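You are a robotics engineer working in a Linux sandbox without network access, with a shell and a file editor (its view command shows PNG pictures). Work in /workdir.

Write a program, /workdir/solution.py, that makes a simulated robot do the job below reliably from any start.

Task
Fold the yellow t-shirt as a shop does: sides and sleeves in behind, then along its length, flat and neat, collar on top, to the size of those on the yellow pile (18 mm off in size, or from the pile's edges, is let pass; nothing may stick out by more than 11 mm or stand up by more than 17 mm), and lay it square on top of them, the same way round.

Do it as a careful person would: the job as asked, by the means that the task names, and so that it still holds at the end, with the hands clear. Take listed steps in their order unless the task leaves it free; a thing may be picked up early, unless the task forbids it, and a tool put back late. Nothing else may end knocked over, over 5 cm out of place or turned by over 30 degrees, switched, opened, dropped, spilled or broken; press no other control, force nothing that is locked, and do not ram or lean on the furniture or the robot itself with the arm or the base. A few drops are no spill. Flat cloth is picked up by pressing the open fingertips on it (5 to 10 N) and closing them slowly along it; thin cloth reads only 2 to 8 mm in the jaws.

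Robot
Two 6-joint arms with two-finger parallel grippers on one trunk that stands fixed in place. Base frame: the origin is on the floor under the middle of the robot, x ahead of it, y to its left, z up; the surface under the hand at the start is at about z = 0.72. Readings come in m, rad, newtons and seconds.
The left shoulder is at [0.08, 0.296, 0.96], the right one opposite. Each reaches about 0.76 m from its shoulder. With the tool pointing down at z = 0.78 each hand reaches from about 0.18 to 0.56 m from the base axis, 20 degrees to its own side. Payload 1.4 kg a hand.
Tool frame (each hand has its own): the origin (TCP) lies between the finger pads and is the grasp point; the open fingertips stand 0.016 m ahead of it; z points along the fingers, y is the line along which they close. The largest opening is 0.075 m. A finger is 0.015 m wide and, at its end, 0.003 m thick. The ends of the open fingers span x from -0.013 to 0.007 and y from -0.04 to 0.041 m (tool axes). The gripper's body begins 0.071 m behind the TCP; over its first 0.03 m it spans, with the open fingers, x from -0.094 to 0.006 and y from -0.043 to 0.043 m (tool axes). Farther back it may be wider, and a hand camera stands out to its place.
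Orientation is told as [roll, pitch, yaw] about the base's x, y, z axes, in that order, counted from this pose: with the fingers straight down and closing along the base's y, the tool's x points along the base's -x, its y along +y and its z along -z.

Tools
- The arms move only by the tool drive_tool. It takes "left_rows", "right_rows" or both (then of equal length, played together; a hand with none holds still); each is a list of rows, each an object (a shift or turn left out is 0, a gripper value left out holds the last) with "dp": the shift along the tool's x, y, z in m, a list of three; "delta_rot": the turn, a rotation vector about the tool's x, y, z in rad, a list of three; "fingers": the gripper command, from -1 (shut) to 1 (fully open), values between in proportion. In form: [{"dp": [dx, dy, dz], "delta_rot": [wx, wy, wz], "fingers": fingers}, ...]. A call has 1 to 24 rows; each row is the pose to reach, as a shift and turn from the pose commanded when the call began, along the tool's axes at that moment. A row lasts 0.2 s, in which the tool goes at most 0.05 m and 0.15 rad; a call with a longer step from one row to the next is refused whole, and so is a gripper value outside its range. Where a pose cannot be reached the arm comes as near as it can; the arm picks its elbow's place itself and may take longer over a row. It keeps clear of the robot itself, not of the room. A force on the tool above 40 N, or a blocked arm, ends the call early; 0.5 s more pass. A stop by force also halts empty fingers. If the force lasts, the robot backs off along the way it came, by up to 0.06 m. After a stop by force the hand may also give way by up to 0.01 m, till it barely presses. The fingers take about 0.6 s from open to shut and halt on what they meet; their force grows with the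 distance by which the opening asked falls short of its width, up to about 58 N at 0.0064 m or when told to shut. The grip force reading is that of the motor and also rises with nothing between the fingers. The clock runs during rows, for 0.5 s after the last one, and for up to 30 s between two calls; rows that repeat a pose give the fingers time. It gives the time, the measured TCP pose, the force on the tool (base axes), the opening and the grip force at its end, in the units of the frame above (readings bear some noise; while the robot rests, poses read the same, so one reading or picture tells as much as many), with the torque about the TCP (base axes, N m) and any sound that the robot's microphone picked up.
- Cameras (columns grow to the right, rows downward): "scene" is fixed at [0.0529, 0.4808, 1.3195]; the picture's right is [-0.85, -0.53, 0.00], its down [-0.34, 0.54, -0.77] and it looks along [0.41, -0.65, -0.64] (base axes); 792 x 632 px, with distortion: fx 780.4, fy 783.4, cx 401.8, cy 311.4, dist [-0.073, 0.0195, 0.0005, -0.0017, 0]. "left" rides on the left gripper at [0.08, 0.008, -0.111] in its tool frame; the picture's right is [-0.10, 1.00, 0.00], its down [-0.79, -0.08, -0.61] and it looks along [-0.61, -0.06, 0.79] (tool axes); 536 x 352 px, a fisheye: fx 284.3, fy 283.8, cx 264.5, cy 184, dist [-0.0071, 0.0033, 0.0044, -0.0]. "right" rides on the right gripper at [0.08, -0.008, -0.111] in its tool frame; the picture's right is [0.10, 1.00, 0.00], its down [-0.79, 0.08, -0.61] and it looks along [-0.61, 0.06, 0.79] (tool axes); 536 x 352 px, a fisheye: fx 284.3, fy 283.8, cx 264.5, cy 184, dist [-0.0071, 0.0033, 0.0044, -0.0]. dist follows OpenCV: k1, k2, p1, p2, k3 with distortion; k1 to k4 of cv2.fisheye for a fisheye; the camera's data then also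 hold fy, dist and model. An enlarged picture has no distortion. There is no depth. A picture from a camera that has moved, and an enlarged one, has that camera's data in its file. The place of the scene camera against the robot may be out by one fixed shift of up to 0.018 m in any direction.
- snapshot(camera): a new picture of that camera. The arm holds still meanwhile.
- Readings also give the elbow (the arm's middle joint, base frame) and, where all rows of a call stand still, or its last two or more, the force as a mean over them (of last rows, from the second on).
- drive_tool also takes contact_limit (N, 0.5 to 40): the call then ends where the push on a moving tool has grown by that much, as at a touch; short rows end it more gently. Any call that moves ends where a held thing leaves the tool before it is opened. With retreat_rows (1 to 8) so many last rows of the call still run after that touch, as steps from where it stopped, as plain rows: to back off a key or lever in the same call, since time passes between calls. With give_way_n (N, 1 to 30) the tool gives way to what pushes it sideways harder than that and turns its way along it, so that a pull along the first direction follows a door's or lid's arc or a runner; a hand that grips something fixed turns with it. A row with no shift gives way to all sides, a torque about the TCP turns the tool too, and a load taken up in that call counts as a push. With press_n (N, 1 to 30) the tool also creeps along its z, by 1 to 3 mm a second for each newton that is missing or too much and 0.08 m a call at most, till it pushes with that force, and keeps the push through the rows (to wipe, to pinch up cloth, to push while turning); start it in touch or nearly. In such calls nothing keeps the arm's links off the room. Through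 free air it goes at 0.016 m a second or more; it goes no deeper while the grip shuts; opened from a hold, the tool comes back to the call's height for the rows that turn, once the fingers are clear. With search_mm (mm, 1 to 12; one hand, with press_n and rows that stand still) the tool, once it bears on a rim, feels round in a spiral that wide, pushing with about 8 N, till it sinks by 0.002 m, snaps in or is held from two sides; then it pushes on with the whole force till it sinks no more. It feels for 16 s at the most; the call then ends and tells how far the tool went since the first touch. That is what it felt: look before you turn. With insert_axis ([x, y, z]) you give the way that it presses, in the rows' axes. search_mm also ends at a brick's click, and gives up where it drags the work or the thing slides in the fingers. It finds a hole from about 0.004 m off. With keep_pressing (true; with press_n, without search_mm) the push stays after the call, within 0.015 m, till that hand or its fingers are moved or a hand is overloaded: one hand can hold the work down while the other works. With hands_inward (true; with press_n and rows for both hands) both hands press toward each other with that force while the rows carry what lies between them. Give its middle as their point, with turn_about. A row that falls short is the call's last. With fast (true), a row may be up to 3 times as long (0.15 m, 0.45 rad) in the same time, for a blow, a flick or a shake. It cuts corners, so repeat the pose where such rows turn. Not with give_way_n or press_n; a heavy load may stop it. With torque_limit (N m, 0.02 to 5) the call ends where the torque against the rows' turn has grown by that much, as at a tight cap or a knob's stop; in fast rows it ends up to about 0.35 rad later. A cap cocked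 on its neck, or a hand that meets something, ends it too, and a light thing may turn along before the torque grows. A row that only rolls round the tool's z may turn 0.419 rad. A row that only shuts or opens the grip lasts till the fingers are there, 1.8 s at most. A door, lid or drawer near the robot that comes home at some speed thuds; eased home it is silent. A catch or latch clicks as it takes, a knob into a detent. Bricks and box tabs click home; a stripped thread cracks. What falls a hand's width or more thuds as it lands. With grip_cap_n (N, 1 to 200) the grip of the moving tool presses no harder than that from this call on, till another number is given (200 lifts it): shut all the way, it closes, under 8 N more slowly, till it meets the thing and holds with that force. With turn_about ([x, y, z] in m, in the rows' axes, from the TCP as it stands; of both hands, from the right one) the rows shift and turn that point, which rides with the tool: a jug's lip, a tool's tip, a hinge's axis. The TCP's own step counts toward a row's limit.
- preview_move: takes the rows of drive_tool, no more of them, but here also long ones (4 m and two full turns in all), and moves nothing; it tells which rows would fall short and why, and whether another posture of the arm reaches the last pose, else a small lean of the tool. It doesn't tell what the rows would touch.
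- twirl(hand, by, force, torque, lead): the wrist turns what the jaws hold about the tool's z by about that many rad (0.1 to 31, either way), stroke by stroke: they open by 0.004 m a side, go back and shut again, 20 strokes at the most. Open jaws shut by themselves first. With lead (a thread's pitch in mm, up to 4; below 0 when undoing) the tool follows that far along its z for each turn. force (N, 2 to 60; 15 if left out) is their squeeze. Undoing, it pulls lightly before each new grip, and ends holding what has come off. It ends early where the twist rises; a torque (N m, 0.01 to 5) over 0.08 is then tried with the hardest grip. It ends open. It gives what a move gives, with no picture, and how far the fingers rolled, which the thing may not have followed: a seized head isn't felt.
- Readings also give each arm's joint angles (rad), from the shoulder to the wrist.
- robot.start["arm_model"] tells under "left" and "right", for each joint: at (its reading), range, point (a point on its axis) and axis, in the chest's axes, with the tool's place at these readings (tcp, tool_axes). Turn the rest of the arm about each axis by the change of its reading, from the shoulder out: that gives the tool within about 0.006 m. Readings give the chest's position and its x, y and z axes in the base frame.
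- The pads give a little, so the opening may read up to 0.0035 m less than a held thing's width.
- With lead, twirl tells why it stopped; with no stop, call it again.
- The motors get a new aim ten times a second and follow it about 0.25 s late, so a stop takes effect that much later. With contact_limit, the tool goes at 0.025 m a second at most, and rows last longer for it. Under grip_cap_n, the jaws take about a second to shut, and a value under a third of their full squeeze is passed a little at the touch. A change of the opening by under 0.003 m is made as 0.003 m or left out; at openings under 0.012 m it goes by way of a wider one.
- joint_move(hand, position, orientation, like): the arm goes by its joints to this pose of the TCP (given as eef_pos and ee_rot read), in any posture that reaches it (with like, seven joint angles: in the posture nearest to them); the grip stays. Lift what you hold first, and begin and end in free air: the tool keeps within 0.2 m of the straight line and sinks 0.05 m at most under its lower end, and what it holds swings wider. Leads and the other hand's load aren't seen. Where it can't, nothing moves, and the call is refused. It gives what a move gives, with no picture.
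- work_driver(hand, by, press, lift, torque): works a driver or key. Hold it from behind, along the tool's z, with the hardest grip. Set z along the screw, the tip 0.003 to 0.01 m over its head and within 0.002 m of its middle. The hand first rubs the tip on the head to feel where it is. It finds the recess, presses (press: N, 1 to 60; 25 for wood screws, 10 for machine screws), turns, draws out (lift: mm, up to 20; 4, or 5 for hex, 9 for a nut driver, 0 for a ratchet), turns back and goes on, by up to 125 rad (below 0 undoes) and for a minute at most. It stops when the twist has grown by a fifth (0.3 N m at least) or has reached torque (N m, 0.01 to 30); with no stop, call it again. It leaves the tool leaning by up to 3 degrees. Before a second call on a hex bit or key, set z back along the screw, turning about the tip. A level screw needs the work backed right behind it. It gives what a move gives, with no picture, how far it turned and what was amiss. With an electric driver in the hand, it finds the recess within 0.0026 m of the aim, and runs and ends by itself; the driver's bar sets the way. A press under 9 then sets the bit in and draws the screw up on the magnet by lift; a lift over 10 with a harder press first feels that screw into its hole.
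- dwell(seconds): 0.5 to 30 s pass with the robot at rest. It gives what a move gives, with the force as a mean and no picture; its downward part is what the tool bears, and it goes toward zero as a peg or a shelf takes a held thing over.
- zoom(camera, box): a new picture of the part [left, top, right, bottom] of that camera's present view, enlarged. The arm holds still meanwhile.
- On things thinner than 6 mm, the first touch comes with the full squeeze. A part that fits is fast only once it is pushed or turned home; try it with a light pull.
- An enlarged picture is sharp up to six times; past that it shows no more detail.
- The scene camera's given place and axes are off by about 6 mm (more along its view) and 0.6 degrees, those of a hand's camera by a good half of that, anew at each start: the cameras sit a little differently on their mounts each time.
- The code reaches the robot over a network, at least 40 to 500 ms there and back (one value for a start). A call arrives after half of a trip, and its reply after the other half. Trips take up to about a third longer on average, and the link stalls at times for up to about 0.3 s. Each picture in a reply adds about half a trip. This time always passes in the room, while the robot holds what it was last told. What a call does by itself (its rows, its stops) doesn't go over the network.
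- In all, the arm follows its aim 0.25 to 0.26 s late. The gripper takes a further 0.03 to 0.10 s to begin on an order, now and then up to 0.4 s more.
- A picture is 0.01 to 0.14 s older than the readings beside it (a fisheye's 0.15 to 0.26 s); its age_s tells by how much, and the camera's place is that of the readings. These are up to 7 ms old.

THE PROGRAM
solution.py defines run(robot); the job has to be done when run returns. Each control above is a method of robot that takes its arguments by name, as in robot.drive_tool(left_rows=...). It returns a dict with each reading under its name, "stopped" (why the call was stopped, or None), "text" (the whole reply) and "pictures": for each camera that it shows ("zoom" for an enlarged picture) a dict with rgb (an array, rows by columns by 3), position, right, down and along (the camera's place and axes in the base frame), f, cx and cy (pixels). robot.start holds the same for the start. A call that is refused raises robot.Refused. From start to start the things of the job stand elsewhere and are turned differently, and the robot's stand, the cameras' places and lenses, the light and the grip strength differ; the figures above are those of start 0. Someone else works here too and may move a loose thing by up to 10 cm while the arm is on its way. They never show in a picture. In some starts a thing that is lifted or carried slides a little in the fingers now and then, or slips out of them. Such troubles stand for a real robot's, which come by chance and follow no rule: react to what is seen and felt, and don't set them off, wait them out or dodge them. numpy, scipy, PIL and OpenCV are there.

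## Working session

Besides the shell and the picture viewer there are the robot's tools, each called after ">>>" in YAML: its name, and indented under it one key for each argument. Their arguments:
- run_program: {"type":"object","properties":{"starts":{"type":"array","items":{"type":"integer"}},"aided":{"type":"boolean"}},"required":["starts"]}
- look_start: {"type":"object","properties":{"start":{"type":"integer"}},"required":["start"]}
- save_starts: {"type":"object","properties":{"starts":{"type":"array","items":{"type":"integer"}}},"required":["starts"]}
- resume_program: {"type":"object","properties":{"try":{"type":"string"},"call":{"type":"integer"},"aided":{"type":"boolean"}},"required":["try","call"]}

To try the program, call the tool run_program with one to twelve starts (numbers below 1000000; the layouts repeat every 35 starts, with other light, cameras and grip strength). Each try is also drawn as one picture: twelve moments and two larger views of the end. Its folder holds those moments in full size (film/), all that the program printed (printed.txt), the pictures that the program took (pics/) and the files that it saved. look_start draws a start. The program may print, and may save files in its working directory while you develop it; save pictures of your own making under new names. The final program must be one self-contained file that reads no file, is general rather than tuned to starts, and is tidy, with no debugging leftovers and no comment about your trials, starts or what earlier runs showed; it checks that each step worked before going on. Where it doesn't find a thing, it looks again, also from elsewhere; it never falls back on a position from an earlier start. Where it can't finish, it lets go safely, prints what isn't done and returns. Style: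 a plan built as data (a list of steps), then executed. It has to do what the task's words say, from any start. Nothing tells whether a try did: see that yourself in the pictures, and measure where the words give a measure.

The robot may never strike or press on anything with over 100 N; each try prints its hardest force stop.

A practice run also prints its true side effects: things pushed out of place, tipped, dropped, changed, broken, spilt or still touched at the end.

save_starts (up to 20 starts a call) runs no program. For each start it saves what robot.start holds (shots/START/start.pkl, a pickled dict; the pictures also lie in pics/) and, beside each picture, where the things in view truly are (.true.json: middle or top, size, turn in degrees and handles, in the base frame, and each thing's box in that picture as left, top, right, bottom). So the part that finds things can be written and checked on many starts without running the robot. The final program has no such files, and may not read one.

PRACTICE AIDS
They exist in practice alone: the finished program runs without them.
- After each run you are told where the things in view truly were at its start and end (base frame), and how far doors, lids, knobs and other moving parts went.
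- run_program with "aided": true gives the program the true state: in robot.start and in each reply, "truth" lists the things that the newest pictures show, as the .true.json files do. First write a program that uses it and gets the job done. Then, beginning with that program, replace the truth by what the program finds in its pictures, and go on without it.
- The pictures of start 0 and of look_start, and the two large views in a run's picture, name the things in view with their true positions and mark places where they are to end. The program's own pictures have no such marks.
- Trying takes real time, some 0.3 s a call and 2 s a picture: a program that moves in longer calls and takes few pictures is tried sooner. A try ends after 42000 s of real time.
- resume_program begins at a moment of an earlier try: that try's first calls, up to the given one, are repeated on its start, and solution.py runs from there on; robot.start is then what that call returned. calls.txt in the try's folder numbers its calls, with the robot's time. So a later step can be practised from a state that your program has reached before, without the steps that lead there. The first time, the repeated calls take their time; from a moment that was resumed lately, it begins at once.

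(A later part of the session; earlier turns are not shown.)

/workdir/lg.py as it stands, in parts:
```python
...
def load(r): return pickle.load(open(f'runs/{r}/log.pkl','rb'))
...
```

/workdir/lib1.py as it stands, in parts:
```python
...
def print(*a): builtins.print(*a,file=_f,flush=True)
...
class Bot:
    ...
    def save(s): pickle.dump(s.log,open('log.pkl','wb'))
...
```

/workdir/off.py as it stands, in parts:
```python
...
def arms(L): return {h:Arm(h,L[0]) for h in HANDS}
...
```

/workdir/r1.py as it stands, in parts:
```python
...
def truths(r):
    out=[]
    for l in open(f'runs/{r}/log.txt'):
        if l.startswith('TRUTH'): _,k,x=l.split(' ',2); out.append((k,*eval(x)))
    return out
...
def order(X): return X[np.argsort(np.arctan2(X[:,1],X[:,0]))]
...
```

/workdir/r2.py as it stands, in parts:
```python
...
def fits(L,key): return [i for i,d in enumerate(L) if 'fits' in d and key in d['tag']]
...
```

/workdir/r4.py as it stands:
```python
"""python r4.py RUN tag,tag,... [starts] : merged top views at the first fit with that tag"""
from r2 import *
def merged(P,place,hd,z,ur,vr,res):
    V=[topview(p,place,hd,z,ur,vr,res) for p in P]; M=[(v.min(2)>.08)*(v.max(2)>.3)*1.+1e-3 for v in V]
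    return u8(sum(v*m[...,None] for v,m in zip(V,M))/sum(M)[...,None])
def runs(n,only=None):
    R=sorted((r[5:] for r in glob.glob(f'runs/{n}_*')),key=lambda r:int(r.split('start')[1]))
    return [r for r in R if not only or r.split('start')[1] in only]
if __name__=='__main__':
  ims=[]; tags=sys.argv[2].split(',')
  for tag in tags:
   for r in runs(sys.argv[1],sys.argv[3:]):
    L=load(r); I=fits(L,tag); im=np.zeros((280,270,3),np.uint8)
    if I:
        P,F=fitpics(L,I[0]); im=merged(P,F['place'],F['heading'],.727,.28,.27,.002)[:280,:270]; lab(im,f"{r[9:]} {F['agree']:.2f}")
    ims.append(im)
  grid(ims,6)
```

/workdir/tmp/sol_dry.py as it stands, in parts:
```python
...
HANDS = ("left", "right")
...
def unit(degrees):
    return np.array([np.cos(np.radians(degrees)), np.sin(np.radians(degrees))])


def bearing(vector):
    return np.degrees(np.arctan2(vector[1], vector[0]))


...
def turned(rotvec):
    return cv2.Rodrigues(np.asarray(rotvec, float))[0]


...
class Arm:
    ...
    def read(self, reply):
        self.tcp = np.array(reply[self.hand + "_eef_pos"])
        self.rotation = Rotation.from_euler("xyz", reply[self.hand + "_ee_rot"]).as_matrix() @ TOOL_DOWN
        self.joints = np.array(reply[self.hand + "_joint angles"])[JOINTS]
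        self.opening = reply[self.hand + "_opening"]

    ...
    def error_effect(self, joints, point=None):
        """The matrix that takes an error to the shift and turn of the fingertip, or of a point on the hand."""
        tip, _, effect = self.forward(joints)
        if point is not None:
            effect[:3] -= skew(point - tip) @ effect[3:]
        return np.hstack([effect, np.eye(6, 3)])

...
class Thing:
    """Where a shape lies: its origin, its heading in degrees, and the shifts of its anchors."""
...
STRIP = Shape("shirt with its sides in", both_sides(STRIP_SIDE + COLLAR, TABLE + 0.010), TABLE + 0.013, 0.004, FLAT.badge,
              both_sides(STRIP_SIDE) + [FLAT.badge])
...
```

```bash
cd /workdir && cat > r19.py <<'EOF'
"""the second pinch: jaws against pose errors"""
from r4 import *
for n in sys.argv[1:]:
  for r in runs(n):
    L=load(r); A=arms(L); I=fits(L,'fold_onto_pile'); Es=dict(L[I[1]]['fits'][-1]['errors'])
    t=next(x[1] for x in truths(r) if x[0]=='fetch_pile' and x[1]) if any(x[0]=='fetch_pile' and x[1] for x in truths(r)) else next(x[1] for x in truths(r) if x[0]=='turn_strip')
    C=np.array(t['corners'])[:,:2]; nk=np.array(t['neck'][:2]); o=C.mean(0); hem=C[np.argsort(np.linalg.norm(C-nk,axis=1))[2:]].mean(0); h=bearing(o-hem)
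    g=lambda tag:next(d for d in L if d['tag']==tag)
    a,b=g('fold_onto_pile/pinch/pinch/press'),g('fold_onto_pile/pinch/pinch'); c=[d for d in L if d['tag']=='fold_onto_pile/carry/carry/follow']
    s=f"{n} {r[9:]:>4}"
    for hh in HANDS:
        arm=A[hh]; arm.error=Es[hh]; arm.read(b); sl=arm.error_effect(arm.joints)@arm.error; R=turned(sl[3:])@arm.rotation
        p0,p1=loc([a[hh+'_tip'],b[hh+'_tip']],o,h)*1e3
        s+=f" | {hh[0]} jaw {b[hh+'_opening']*1e3:.1f} {c[1][hh+'_opening']*1e3 if len(c)>1 else 0:.1f} u {p0[0]:4.0f} v {p0[1]:4.0f}>{p1[1]:4.0f} z {p0[2]-720+sl[2]*1e3:3.0f}>{p1[2]-720+sl[2]*1e3:3.0f} F {a[hh+'_force'][2]:4.1f}>{b[hh+'_force'][2]:4.1f} lean {np.degrees(R[2,1]):4.1f}"
    print(s,'dt %.1f'%(b['clock']-a['clock']))
EOF
python r19.py 028 030
```

```text
028    3 | l jaw 7.0 6.3 u   -1 v   62>  58 z   9>  8 F 15.7>14.7 lean  0.2 | r jaw 6.7 3.4 u   -2 v  -57> -50 z  10> 10 F 13.3>15.1 lean -0.8 dt 6.7
028    4 | l jaw 7.1 6.8 u  -10 v   75>  72 z  12> 13 F 15.6>13.5 lean  0.5 | r jaw 7.5 6.8 u   -8 v  -64> -58 z  14> 14 F 13.9>13.9 lean -0.5 dt 6.5
028    5 | l jaw 7.0 6.4 u  -18 v   62>  57 z  11> 11 F 12.3>14.2 lean  0.2 | r jaw 7.2 6.7 u  -14 v  -41> -35 z   6>  5 F 11.6>15.1 lean -0.6 dt 6.7
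028    7 | l jaw 6.7 6.3 u   -6 v   78>  75 z  10> 10 F 16.5>13.7 lean  0.7 | r jaw 7.0 6.7 u   -2 v  -60> -54 z  11> 10 F 14.8>14.4 lean -0.9 dt 6.6
028    8 | l jaw 7.2 6.8 u   -2 v   80>  77 z   7>  7 F 14.2>13.5 lean  0.3 | r jaw 6.6 4.8 u   -2 v  -60> -54 z  10> 10 F 15.5>13.8 lean -0.5 dt 6.6
028    9 | l jaw 7.0 6.5 u    2 v   51>  46 z  12> 12 F 17.0>13.9 lean  0.5 | r jaw 6.3 4.7 u    4 v  -68> -61 z   9>  9 F 12.0>13.8 lean -1.2 dt 6.5
028   13 | l jaw 8.2 7.2 u   -4 v   52>  49 z   9> 10 F 14.6>12.5 lean  0.6 | r jaw 7.2 6.7 u   -1 v  -48> -42 z   6>  5 F 11.1>15.3 lean -0.8 dt 6.6
028   16 | l jaw 7.2 6.9 u   -9 v   73>  70 z   9>  9 F 14.0>13.7 lean  0.4 | r jaw 7.2 6.6 u   -4 v  -63> -56 z   5>  4 F 13.5>15.3 lean -0.4 dt 6.6
028   26 | l jaw 8.0 7.3 u  -19 v   56>  52 z   6>  6 F 13.8>15.1 lean -0.1 | r jaw 7.1 6.3 u  -14 v  -64> -57 z   9>  9 F 12.5>13.9 lean -0.9 dt 7.6
028   29 | l jaw 7.1 6.5 u    6 v   56>  51 z  10> 11 F 14.9>14.7 lean  0.2 | r jaw 6.8 6.5 u   10 v  -47> -39 z   6>  5 F 11.1>14.9 lean -1.0 dt 6.5
028   30 | l jaw 6.8 6.5 u   -5 v   58>  54 z  12> 12 F 13.9>14.4 lean  0.2 | r jaw 7.7 7.1 u   -5 v  -41> -34 z  11> 11 F 12.4>14.6 lean -0.2 dt 6.6
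028   34 | l jaw 7.2 6.8 u    9 v   57>  53 z   7>  7 F 17.4>13.8 lean  0.3 | r jaw 7.2 6.4 u    7 v  -63> -57 z   9>  9 F 13.5>13.5 lean -0.5 dt 6.6
030  422 | l jaw 6.8 6.0 u   -4 v   75>  71 z  10> 11 F 14.3>13.4 lean  0.3 | r jaw 6.8 6.2 u   -4 v  -58> -52 z  11> 11 F 13.8>15.0 lean -0.7 dt 7.2
030  461 | l jaw 7.1 6.6 u    5 v   67>  64 z   6>  6 F 18.7>14.0 lean -0.0 | r jaw 6.6 4.6 u    2 v  -66> -60 z  12> 12 F 14.8>13.9 lean -0.8 dt 6.9
030  500 | l jaw 7.1 6.5 u   -3 v   71>  68 z  10> 10 F 13.9>14.2 lean  0.8 | r jaw 7.5 6.8 u    1 v  -62> -56 z   7>  6 F 13.0>14.2 lean -0.4 dt 7.1
030  537 | l jaw 7.3 6.7 u   -2 v   67>  65 z  10> 10 F 15.4>13.2 lean  0.9 | r jaw 7.0 6.5 u   -2 v  -65> -59 z   7>  7 F 13.2>14.8 lean -0.4 dt 7.0
030  574 | l jaw 7.3 6.9 u   -2 v   65>  61 z  11> 12 F 14.8>13.6 lean  0.8 | r jaw 6.6 4.8 u    0 v  -66> -60 z  13> 12 F 11.4>13.1 lean -0.9 dt 6.5
030  610 | l jaw 6.5 6.0 u   -5 v   71>  67 z  10> 10 F 16.3>12.9 lean  0.6 | r jaw 4.8 4.6 u   -6 v  -63> -56 z  12> 12 F 12.9>14.3 lean -0.9 dt 3.3
030  648 | l jaw 7.0 6.2 u  -16 v   72>  68 z   9>  9 F 17.2>12.9 lean  0.2 | r jaw 6.7 6.5 u  -24 v  -60> -55 z  10> 10 F 14.3>13.5 lean -0.5 dt 7.1
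030  686 | l jaw 6.4 6.1 u   13 v   59>  55 z  11> 11 F 18.0>14.2 lean  0.5 | r jaw 8.0 7.0 u   15 v  -72> -67 z  13> 13 F 13.3>14.6 lean -1.1 dt 6.4
030  724 | l jaw 7.7 7.1 u  -19 v   76>  73 z   5>  5 F 13.1>15.0 lean  0.5 | r jaw 7.5 6.8 u  -18 v  -57> -52 z   3>  3 F 11.1>14.8 lean -0.3 dt 6.6
030  760 | l jaw 6.4 6.1 u   -9 v   63>  59 z  12> 12 F 16.2>14.8 lean  0.8 | r jaw 4.9 4.6 u  -15 v  -71> -65 z   3>  3 F 14.6>14.3 lean -0.6 dt 3.0
030  801 | l jaw 7.6 6.9 u   -0 v   66>  63 z  12> 12 F 16.9>14.5 lean  0.7 | r jaw 5.1 4.6 u   -3 v  -65> -59 z   8>  7 F 12.9>13.5 lean -0.8 dt 6.5
030  837 | l jaw 6.9 6.4 u   -3 v   70>  67 z  10> 10 F 15.1>14.2 lean  0.5 | r jaw 6.2 4.8 u   -0 v  -62> -55 z   9>  9 F 13.6>13.2 lean -0.5 dt 6.9
```

```bash
cd /workdir && cat > r20.py <<'EOF'
"""the strip's widths against the hands' errors in the side fold"""
from r4 import *
rows=[]
for n in sys.argv[1:]:
  for r in runs(n):
    L=load(r); A=arms(L); v=eval(open(f'runs/{r}/log.txt').readline()[4:]); SP=v.get('SIDE_PINCHES',[(0,.100),(0,.108)])
    t=next(x[1] for x in truths(r) if x[0]=='fold_sides'); t0=next(x[1] for x in truths(r) if x[0]=='turn_shirt')
    if not t: continue
    F=L[fits(L,'sides_are_in')[0]]['fits'][-1]; S=Thing(STRIP,F['place'],F['heading'],F['warp']); W=STRIP.anchors+F['warp']
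    nk=np.array(t['neck'][:2]); c=np.array(t['centre'][:2]); h=bearing(nk-c); o=nk-unit(h)*.2435; C=order(loc(t['corners'],o,h))*1e3; own=loc(t['own_corners'],o,h)*1e3
    E=dict(L[fits(L,'fold_sides')[-1]]['fits'][-1]['errors']); E0={hh:np.mean([e for g,e in L[fits(L,'survey')[0]]['fits'][-1]['errors'] if g==hh],0) for hh in HANDS}
    car=[d for d in L if d['tag']=='fold_sides/carry/follow']
    def dz(d,hh,E): a=A[hh]; a.read(d); return (a.error_effect(a.joints)@E[hh])[2]*1e3
    P=next(d for d in L if d['tag']=='fold_sides/pinch/pinch')
    zz=[dz(car[k],hh,E)-dz(P,hh,E) for hh in HANDS for k in (1,2)]
    row=[SP[0][1]*1e3,SP[1][1]*1e3,C[2,1],-C[1,1],C[3,1],-C[0,1],(W[2,1]-W[3,1])*1e3,(W[1,1]-W[4,1])*1e3,(W[0,1]-W[5,1])*1e3,own[0,1],own[1,1],own[2,1],own[3,1],*zz]; rows.append(row)
    print(n,r[9:].rjust(4),' '.join('%5.0f'%x for x in row))
print('          pinS  pinH   shL   shR  hemL  hemR    Ws    Wm    Wh  ownL  ownR  tipR  tipL   zL1   zL2   zR1   zR2')
R=np.array(rows); np.save('tmp/side.npy',R); np.set_printoptions(precision=2); print(R.mean(0).round()); print(R.std(0).round(1))
for y,x in((3,(0,13,14)),(2,(0,13,14)),(11,(0,13,14)),(5,(1,15,16)),(4,(1,15,16)),(10,(1,15,16))):
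    X=np.c_[R[:,x],np.ones(len(R))]; b=np.linalg.lstsq(X,R[:,y],rcond=None)[0]; print(y,b,R[:,y].std().round(1),(R[:,y]-X@b).std().round(1))
EOF
python r20.py 027 028 030
```

```text
027    3   101   101   100   112   109    97   211   210   196    56   -23    36   -51     7     6    -3    -3
027    4   101   101    92   103   104    94   204   201   193    38   -13    46   -63     1     2    -3    -2
027    5   101   101    94    91    98    96   200   193   194    40   -12    66   -60   -11    -9    -7    -6
027    7   101   101    88    94    97    96   204   201   190    33   -20    62   -58    -3    -2    -0     1
027    8   107   110   103   104   119    99   211   219   206    66   -44    29   -43     2     2     2     3
027    9   107   110   107   102   114   114   215   216   211    71   -46    44   -40     1     1     7     8
027   13   101   101   100    94   101   102   208   203   195    44   -24    67   -54    -3    -3     8     9
027   16   107   110   108   100   106   122   212   216   209    54   -54    51   -33    -9    -8     4     6
027   26   101   101    98    85    92   108   200   200   197    26   -30    79   -51   -11   -10    -6    -8
027   29   107   110    99   113   124   100   215   213   211    75   -34    25   -41     2     3     9    10
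027   30   107   110   102   113   118   102   216   219   210    64   -39    24   -42     4     4     1     3
027   34   107   110   101   124   128    97   219   216   205    74   -30    12   -40    13    12     9     9
028    3   100   106   100   101   108   103   209   209   205    53   -31    32   -46     7     7    -2    -3
028    4   100   106    92   109   112    98   204   208   198    46   -30    42   -64     1     2    -3    -2
028    5   100   106    92    94   100    93   196   197   202    45   -14    52   -61   -11    -9    -7    -6
028    7   100   106    92    94   107    99   197   203   200    53   -24    54   -63    -3    -2    -0     1
028    8   104   108   103   104   111   103   210   218   205    56   -40    42   -48     2     2     2     2
028    9   104   108    99   110   122   103   209   218   208    79   -35    42   -50     1     1     7     9
028   13   100   106    97    94   108    98   200   205   205    55   -27    57   -40    -3    -3     8     9
028   16   104   108   102    85   108   110   201   209   210    55   -52    53   -50   -10    -8     4     7
028   26   100   106   102    83    89   114   200   199   199    34   -38    64   -52   -12   -11    -6    -8
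028   29   104   108   107   113   119   100   208   219   208    69   -49    27   -37     3     3    10    10
028   30   104   108    98   111   109   104   213   220   202    56   -37    26   -38     3     3     1     3
028   34   104   108   107   121   119    98   217   215   207    73   -32    15   -40    13    12     9     9
030  422   100   108   102    91    97   107   201   205   202    45   -39    68   -53    -4    -2    -2    -0
030  461   100   108   101   113   119    99   215   216   205    73   -31    30   -47    13    13    -3    -1
030  500   100   108    90   104   118    98   197   214   211    68   -38    40   -59    -1    -1     8    10
030  537   100   108    91   103   115    99   197   213   210    66   -41    35   -56    -5    -4     9    10
030  574   100   108    99    93   108   104   198   208   209    56   -35    60   -59    -1    -1     1     2
030  610   100   108    91   111   112    98   206   209   202    61   -22    30   -56     4     4    -3    -1
030  648   100   108    91   108   107    89   203   202   195    51   -10    27   -64     9    10   -11   -13
030  686   100   108   103   114   115   100   213   209   204    59   -43    36   -51     9    10     9    12
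030  724   100   108   101    84    94   103   201   205   199    38   -26    62   -54   -16   -14    -7    -9
030  760   100   108    92    75   100   103   200   204   205    44   -30    46   -58    -3    -2    -8    -8
030  801   100   108   100    98   105   103   203   213   207    56   -35    38   -48     7     6     0     2
030  837   100   108    93   110   119    88   206   214   202    66   -21    34   -58     2     2    -2    -2
          pinS  pinH   shL   shR  hemL  hemR    Ws    Wm    Wh  ownL  ownR  tipR  tipL   zL1   zL2   zR1   zR2
[102. 107.  98. 102. 109. 101. 206. 209. 203.  56. -32.  43. -51.  -0.   0.   1.   2.]
[ 2.6  2.9  5.4 11.3  9.3  6.6  6.6  7.1  5.6 13.1 10.9 16.   8.6  7.4  6.7  6.   6.7]
3 [  1.18   0.79   0.41 -19.2 ] 11.3 6.0
2 [  1.14   1.56  -1.69 -16.75] 5.4 4.4
11 [ -1.75  -1.53  -0.1  222.01] 16.0 8.4
5 [ 0.47  0.2  -0.09 50.66] 6.6 6.4
4 [  1.32   0.21   0.51 -33.22] 9.3 6.3
10 [ -1.68  -0.35  -0.38 148.97] 10.9 7.6
```

```bash
cd /workdir; ls; wc -l src/*.py; cat src/a_geom.py
```

```text
build.py
cal1.py
cal2.py
cal3.py
cal4.py
cal5.py
cam.py
d2.py
d3.py
dry.py
e1.py
e2.py
e3.py
e4.py
e5.py
e6.py
e7.py
fake.py
kin.py
lg.py
lib0.py
lib1.py
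lib2.py
mk10.py
mk11.py
mk12.py
mk13.py
mk14.py
mk15.py
mk16.py
mk5.py
mk6.py
mk7.py
mk8.py
mk9.py
mkvar.py
mont.py
off.py
old
p1.py
p2.py
p3.py
pics
pl1.py
pl2.py
r1.py
r10.py
r11.py
r12.py
r13.py
r14.py
r15.py
r16.py
r17.py
r18.py
r19.py
r2.py
r20.py
r3.py
r4.py
r5.py
r6.py
r7.py
r7old.py
r8.py
r9.py
rep.py
runs
seg.py
shots
solution.py
src
start0
t1.py
t10.py
t11.py
t12.py
t13.py
t2.py
t3.py
t4.py
t5.py
t6.py
t7.py
t8.py
t9.py
tfake.py
tmp
truths.py
v
vis0.py
w1.py
  169 src/a_geom.py
  195 src/b_vision.py
   27 src/c_shapes.py
  122 src/d_move.py
  387 src/e_job.py
   20 src/x_extra.py
   27 src/x_ghost.py
   66 src/z_dev.py
 1013 total
"""Fold the yellow t-shirt as a shop does and lay it on the yellow pile.

The shirt is turned on the table till both hands reach its left side, pinched there, lifted and laid
down in a zigzag, which folds both sides in behind. The strip is turned back, pinched across its
middle and laid on the pile, which is drawn within reach for that and pushed back afterwards.
"""
from collections import namedtuple
from contextlib import suppress

import cv2
import numpy as np
from scipy.interpolate import PchipInterpolator, RBFInterpolator
from scipy.spatial.transform import Rotation

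HANDS = ("left", "right")
TABLE = 0.72                          # height of the table top
TOOL_DOWN = np.diag([-1.0, 1.0, -1.0])
FINGERTIP = 0.016                     # how far the fingertips stand ahead of the TCP
WIDE = 0.075                          # the largest opening


class Trouble(Exception):
    """A step did not work."""


# ---------------------------------------------------------------- geometry
# A pose is (x, y, z, yaw, tilt, lean) of the fingertips, in m and degrees. The fingers close across
# the yaw; tilt swings them forward along it, lean to its right. The camera rides behind them.

def unit(degrees):
    return np.array([np.cos(np.radians(degrees)), np.sin(np.radians(degrees))])


def bearing(vector):
    return np.degrees(np.arctan2(vector[1], vector[0]))


def skew(v):
    return np.array([[0, -v[2], v[1]], [v[2], 0, -v[0]], [-v[1], v[0], 0]])


def turned(rotvec):
    return cv2.Rodrigues(np.asarray(rotvec, float))[0]


def rotvec(matrix):
    return cv2.Rodrigues(matrix)[0].ravel()


def squared_up(axes):
    u, _, vt = np.linalg.svd(np.array(axes, float).T)
    return u @ vt


def tool_axes(yaw, tilt, lean):
    yaw, tilt, lean = np.radians([yaw, tilt, lean])
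    return turned([0, 0, yaw]) @ turned([-lean, 0, 0]) @ turned([0, -tilt, 0]) @ TOOL_DOWN


def eased(count):
    """Fractions of a way, one for each row, slow at both ends."""
    t = np.arange(1, count + 1) / count
    return t - 0.8 * np.sin(2 * np.pi * t) / (2 * np.pi)


def curve(waypoints, count):
    """Rows along a smooth curve through waypoints that begin with x, y, z."""
    waypoints = np.array(waypoints, float)
    way = np.r_[0, np.cumsum(np.linalg.norm(np.diff(waypoints[:, :3], axis=0), axis=1) + 1e-4)]
    return PchipInterpolator(way / way[-1], waypoints)(eased(count))


# ---------------------------------------------------------------- arms
# An arm's error is what its readings leave out: six joint offsets (rad) and a shift (m).

ERROR_SPREAD = np.r_[np.radians([0.8, 0.5, 0.6, 2.0, 1.8, 2.2]), 0.003, 0.003, 0.005]
PLAY = np.r_[np.radians([0.1, 0.1, 0.15, 0.7, 0.5, 0.4]), 0.0015, 0.0015, 0.002]
JOINTS = [0, 1, 3, 4, 5, 6]           # the seventh listed joint is fixed


class Arm:
    """One arm's kinematics, its latest readings and its estimated error."""

    def __init__(self, hand, start):
        model, chest = start["arm_model"][hand], np.array(start["chest position"])
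        axes = np.array(model["axis"])[JOINTS]
        self.hand = hand
        self.zero = np.array(model["at"])[JOINTS]
        self.points = np.array(model["point"])[JOINTS] + chest
        self.axes = axes / np.linalg.norm(axes, axis=1, keepdims=True)
        self.zero_axes = squared_up(model["tool_axes"])
        self.zero_tip = np.array(model["tcp"]) + chest + self.zero_axes[:, 2] * FINGERTIP
        self.limits = np.array(model["range"])[JOINTS] + np.outer([0.07, 0.07, 0.07, 0.07, 0.07, 0.03], [1, -1])
        self.limits[2, 0] = 0.72      # a nearly straight elbow misreads forces
        self.usual_error = np.zeros(9)
        self.error = np.zeros(9)
        self.read(start)
        self.pose = np.r_[self.tip(), np.degrees(start[hand + "_ee_rot"][2]), 0, 0]

    def read(self, reply):
        self.tcp = np.array(reply[self.hand + "_eef_pos"])
        self.rotation = Rotation.from_euler("xyz", reply[self.hand + "_ee_rot"]).as_matrix() @ TOOL_DOWN
        self.joints = np.array(reply[self.hand + "_joint angles"])[JOINTS]
        self.opening = reply[self.hand + "_opening"]

    def forward(self, joints):
        """Fingertip, tool axes, and how a turn of each joint shifts and turns the fingertip."""
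        rotation, shift, points, axes = np.eye(3), np.zeros(3), np.zeros((6, 3)), np.zeros((6, 3))
        for i in range(6):
            points[i], axes[i] = rotation @ self.points[i] + shift, rotation @ self.axes[i]
            rotation = rotation @ turned(self.axes[i] * (joints[i] - self.zero[i]))
            shift = points[i] - rotation @ self.points[i]
        tip = rotation @ self.zero_tip + shift
        return tip, rotation @ self.zero_axes, np.vstack([np.cross(axes, tip - points).T, axes.T])

    def error_effect(self, joints, point=None):
        """The matrix that takes an error to the shift and turn of the fingertip, or of a point on the hand."""
        tip, _, effect = self.forward(joints)
        if point is not None:
            effect[:3] -= skew(point - tip) @ effect[3:]
        return np.hstack([effect, np.eye(6, 3)])

    def slip(self, joints):
        """The shift and turn from the fingertips as read to the true ones. Heights go by touch, not by sight."""
        slip = self.error_effect(joints) @ self.error
        slip[2] = 0
        return slip

    def tip(self):
        return self.tcp + self.rotation[:, 2] * FINGERTIP + self.slip(self.joints)[:3]

    def inverse(self, tip, rotation, joints):
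        """Joints that put the fingertips there, with the nearest orientation that the arm can take."""
        weight = np.r_[1, 1, 1, 0.02, 0.02, 0.02]
        for _ in range(30):
            now, axes, effect = self.forward(joints)
            miss, effect, free = weight * np.r_[tip - now, rotvec(rotation @ axes.T)], weight[:, None] * effect, np.ones(6, bool)
            for _ in range(6):
                step = np.linalg.solve((effect * free).T @ (effect * free) + 2e-5 * np.eye(6), (effect * free).T @ miss)
                stuck = free & np.where(step < 0, joints <= self.limits[:, 0], joints >= self.limits[:, 1])
                if not stuck.any():
                    break
                free[stuck.argmax()] = False
            size = np.abs(step).max()
            joints = np.clip(joints + step * min(1, 0.3 / max(size, 1e-9)), *self.limits.T)
            if size < 2e-3:
                break
        return joints

    def tilt_needed(self, place, yaw):
        """The least tilt with which the fingertips reach a place on the table, both at one height."""
        for tilt in range(0, 42, 3):
            axes = tool_axes(yaw, tilt, 0)
            reached = self.forward(self.inverse(np.r_[place, TABLE + 0.04], axes, self.zero))[1]
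            if np.linalg.norm(rotvec(axes @ reached.T)) < 0.015:
                break
        return tilt

    def aims(self, poses):
        """The TCP places and tool axes to command so that the fingertips truly take these poses."""
        aims, joints = [], self.joints
        for pose in poses:
            slip = self.slip(joints)
            tip = pose[:3] - slip[:3]
            joints = self.inverse(tip, turned(-slip[3:]) @ tool_axes(*pose[3:]), joints)
            axes = self.forward(joints)[1]
            aims.append((tip - axes[:, 2] * FINGERTIP, axes))
        return aims
```

```bash
cd /workdir; cat src/d_move.py
```

```text
# ---------------------------------------------------------------- moving

ROW_SHIFT, ROW_TURN, CALL_ROWS = 0.048, 0.145, 24
HOLDING = 0.0012                      # shut jaws that read wider than this have cloth between them
TWO_PLIES = 0.0022                    # and wider than this, a pinch of both the front and the back


def finger_command(opening):
    return float(np.clip(2 * opening / WIDE - 1, -1, 1))


def abreast(rows, facing):
    """Both hands' poses from rows of x, y, z, heading, span, swing, left tilt, right tilt.

    The hands stand side by side across the heading and close along it; swing brings the fingers of both
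    forward. The right hand is turned to the left, and the left one either faces it or is turned alike.
    """
    x, y, z, heading, span, swing, *tilts = np.atleast_2d(rows).T
    paths = {}
    for hand, side, tilt in zip(HANDS, (1, -1), tilts):
        out, turn = side * span / 2 * unit(heading + 90), -side if facing else 1
        paths[hand] = np.column_stack([x + out[0], y + out[1], z, heading + 90 * turn, tilt, swing * turn])
    return paths


def between(left, right, z):
    """The x, y, z, heading and span with which the hands stand at two places."""
    return [*(left + right) / 2, z, (bearing(left - right) + 90) % 360 - 180, np.linalg.norm(left - right)]


class Hands:
    """Both arms, with their grips and cameras."""

    def __init__(self, robot):
        self.robot = robot
        self.arms = {hand: Arm(hand, robot.start) for hand in HANDS}

    def drive(self, rows, **options):
        try:
            reply = self.robot.drive_tool(**{hand + "_rows": rows[hand] for hand in rows}, **options)
        except self.robot.Refused as refusal:
            raise Trouble(f"a move was refused: {refusal}") from refusal
        for arm in self.arms.values():
            arm.read(reply)
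        if reply["stopped"]:
            raise Trouble(f"a move was stopped: {reply['stopped']}")

    def follow(self, paths, opening=None, **options):
        """Take the fingertips through poses, a row for each, with more rows where a step is too long."""
        arms = [self.arms[hand] for hand in paths]
        aims = list(zip(*(arm.aims(np.atleast_2d(paths[arm.hand])) for arm in arms)))
        stages, grips = [[(arm.tcp, arm.rotation) for arm in arms]], []
        for stage, width in zip(aims, np.broadcast_to(opening, len(aims))):
            steps = [(p0, r0, p1 - p0, rotvec(r0.T @ r1)) for (p0, r0), (p1, r1) in zip(stages[-1], stage)]
            count = 1 + int(max(max(np.linalg.norm(shift) / ROW_SHIFT, np.linalg.norm(turn) / ROW_TURN) for *_, shift, turn in steps))
            stages += [[(p0 + shift * k, r0 @ turned(turn * k)) for p0, r0, shift, turn in steps] for k in np.arange(1, count + 1) / count]
            grips += [{} if width is None else {"fingers": finger_command(width)}] * count
        for arm in arms:
            arm.pose = np.atleast_2d(paths[arm.hand])[-1]
        for first in range(0, len(grips), CALL_ROWS):
            begin, *chunk = stages[first:first + CALL_ROWS + 1]
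            self.drive({arm.hand: [{"dp": (r0.T @ (stage[i][0] - p0)).tolist(), "delta_rot": rotvec(r0.T @ stage[i][1]).tolist(), **grip}
                                   for stage, grip in zip(chunk, grips[first:])] for i, (arm, (p0, r0)) in enumerate(zip(arms, begin))}, **options)
        for arm in arms:
            lag = arm.rotation.T @ (arm.tip() - arm.pose[:3])
            if np.linalg.norm(lag) > 0.03:
                self.drive({arm.hand: [{"dp": (lag * k).tolist()} for k in eased(int(np.linalg.norm(lag) / 0.025) + 1)]})
                raise Trouble(f"the {arm.hand} hand does not get where it should")

    def move(self, goals, opening=None):
        """Go straight to a pose for each hand, and come to rest gently."""
        begins = {hand: self.now(hand) for hand in goals}
        ways = {hand: np.ravel(goals[hand]) - begins[hand] for hand in goals}
        count = 3 + int(max(max(np.linalg.norm(way[:3]) / 0.028, np.linalg.norm(way[3:]) / 5) for way in ways.values()))
        self.follow({hand: begins[hand] + eased(count)[:, None] * ways[hand] for hand in goals}, opening)

    def now(self, hand):
        return np.r_[self.arms[hand].tip(), self.arms[hand].pose[3:]]

    def shifted(self, hands, shift):
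        return {hand: self.now(hand) + np.r_[shift, 0, 0, 0] for hand in hands}

    def press(self, poses, force, opening, plumb=False):
        """Set the open fingertips down at these poses and press straight down. Gives the options that go on pressing."""
        self.move(poses, opening)
        down = np.mean([self.arms[hand].rotation.T @ [0, 0, -1] for hand in poses], 0)
        pressing = {"press_n": force, "insert_axis": (down / np.linalg.norm(down)).tolist()} if plumb else {"press_n": force}
        self.drive({hand: [{"dp": [0, 0, 0]}] * 4 for hand in poses}, **pressing)
        return pressing

    def slide(self, paths, force, opening):
        """Come down at the start of each path, press, take what lies there along the paths, and rise."""
        self.move({hand: path[0] + [0, 0, 0.07, 0, 0, 0] for hand, path in paths.items()}, opening)
        self.press({hand: path[0] for hand, path in paths.items()}, force, opening)
        self.follow({hand: path[1:] - path[0] + self.now(hand) for hand, path in paths.items()}, press_n=force)
        self.move(self.shifted(paths, [0, 0, 0.07]))

    def pinch(self, poses, opening, force, stages, plumb):
        """Pick up flat cloth: press the open fingertips on it and close them slowly, in so many stages."""
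        pressing = self.press(poses, force, opening, plumb)
        rows = [{"fingers": finger_command(width)} for width in np.linspace(opening, 0, stages + 1)[1:]]
        self.drive({hand: rows for hand in poses}, **pressing)
        self.check_hold(TWO_PLIES)

    def check_hold(self, least=HOLDING):
        for hand, arm in self.arms.items():
            if arm.opening < least:
                raise Trouble(f"the {hand} hand does not hold the cloth")

    def carry(self, paths):
        self.follow(paths)
        self.check_hold()

    def release(self, away, opening=0.03):
        """Open a little, then leave upward and to the side."""
        leave = np.outer([0, 0.02, 0.04, 0.4, 1], np.r_[away, 0.065, 0, 0, 0])
        self.follow({hand: self.now(hand) + leave for hand in HANDS}, opening)

    def look(self, hands=HANDS):
        return [Picture(self.robot.snapshot(camera=hand)["pictures"][hand], self.arms[hand]) for hand in hands]
```

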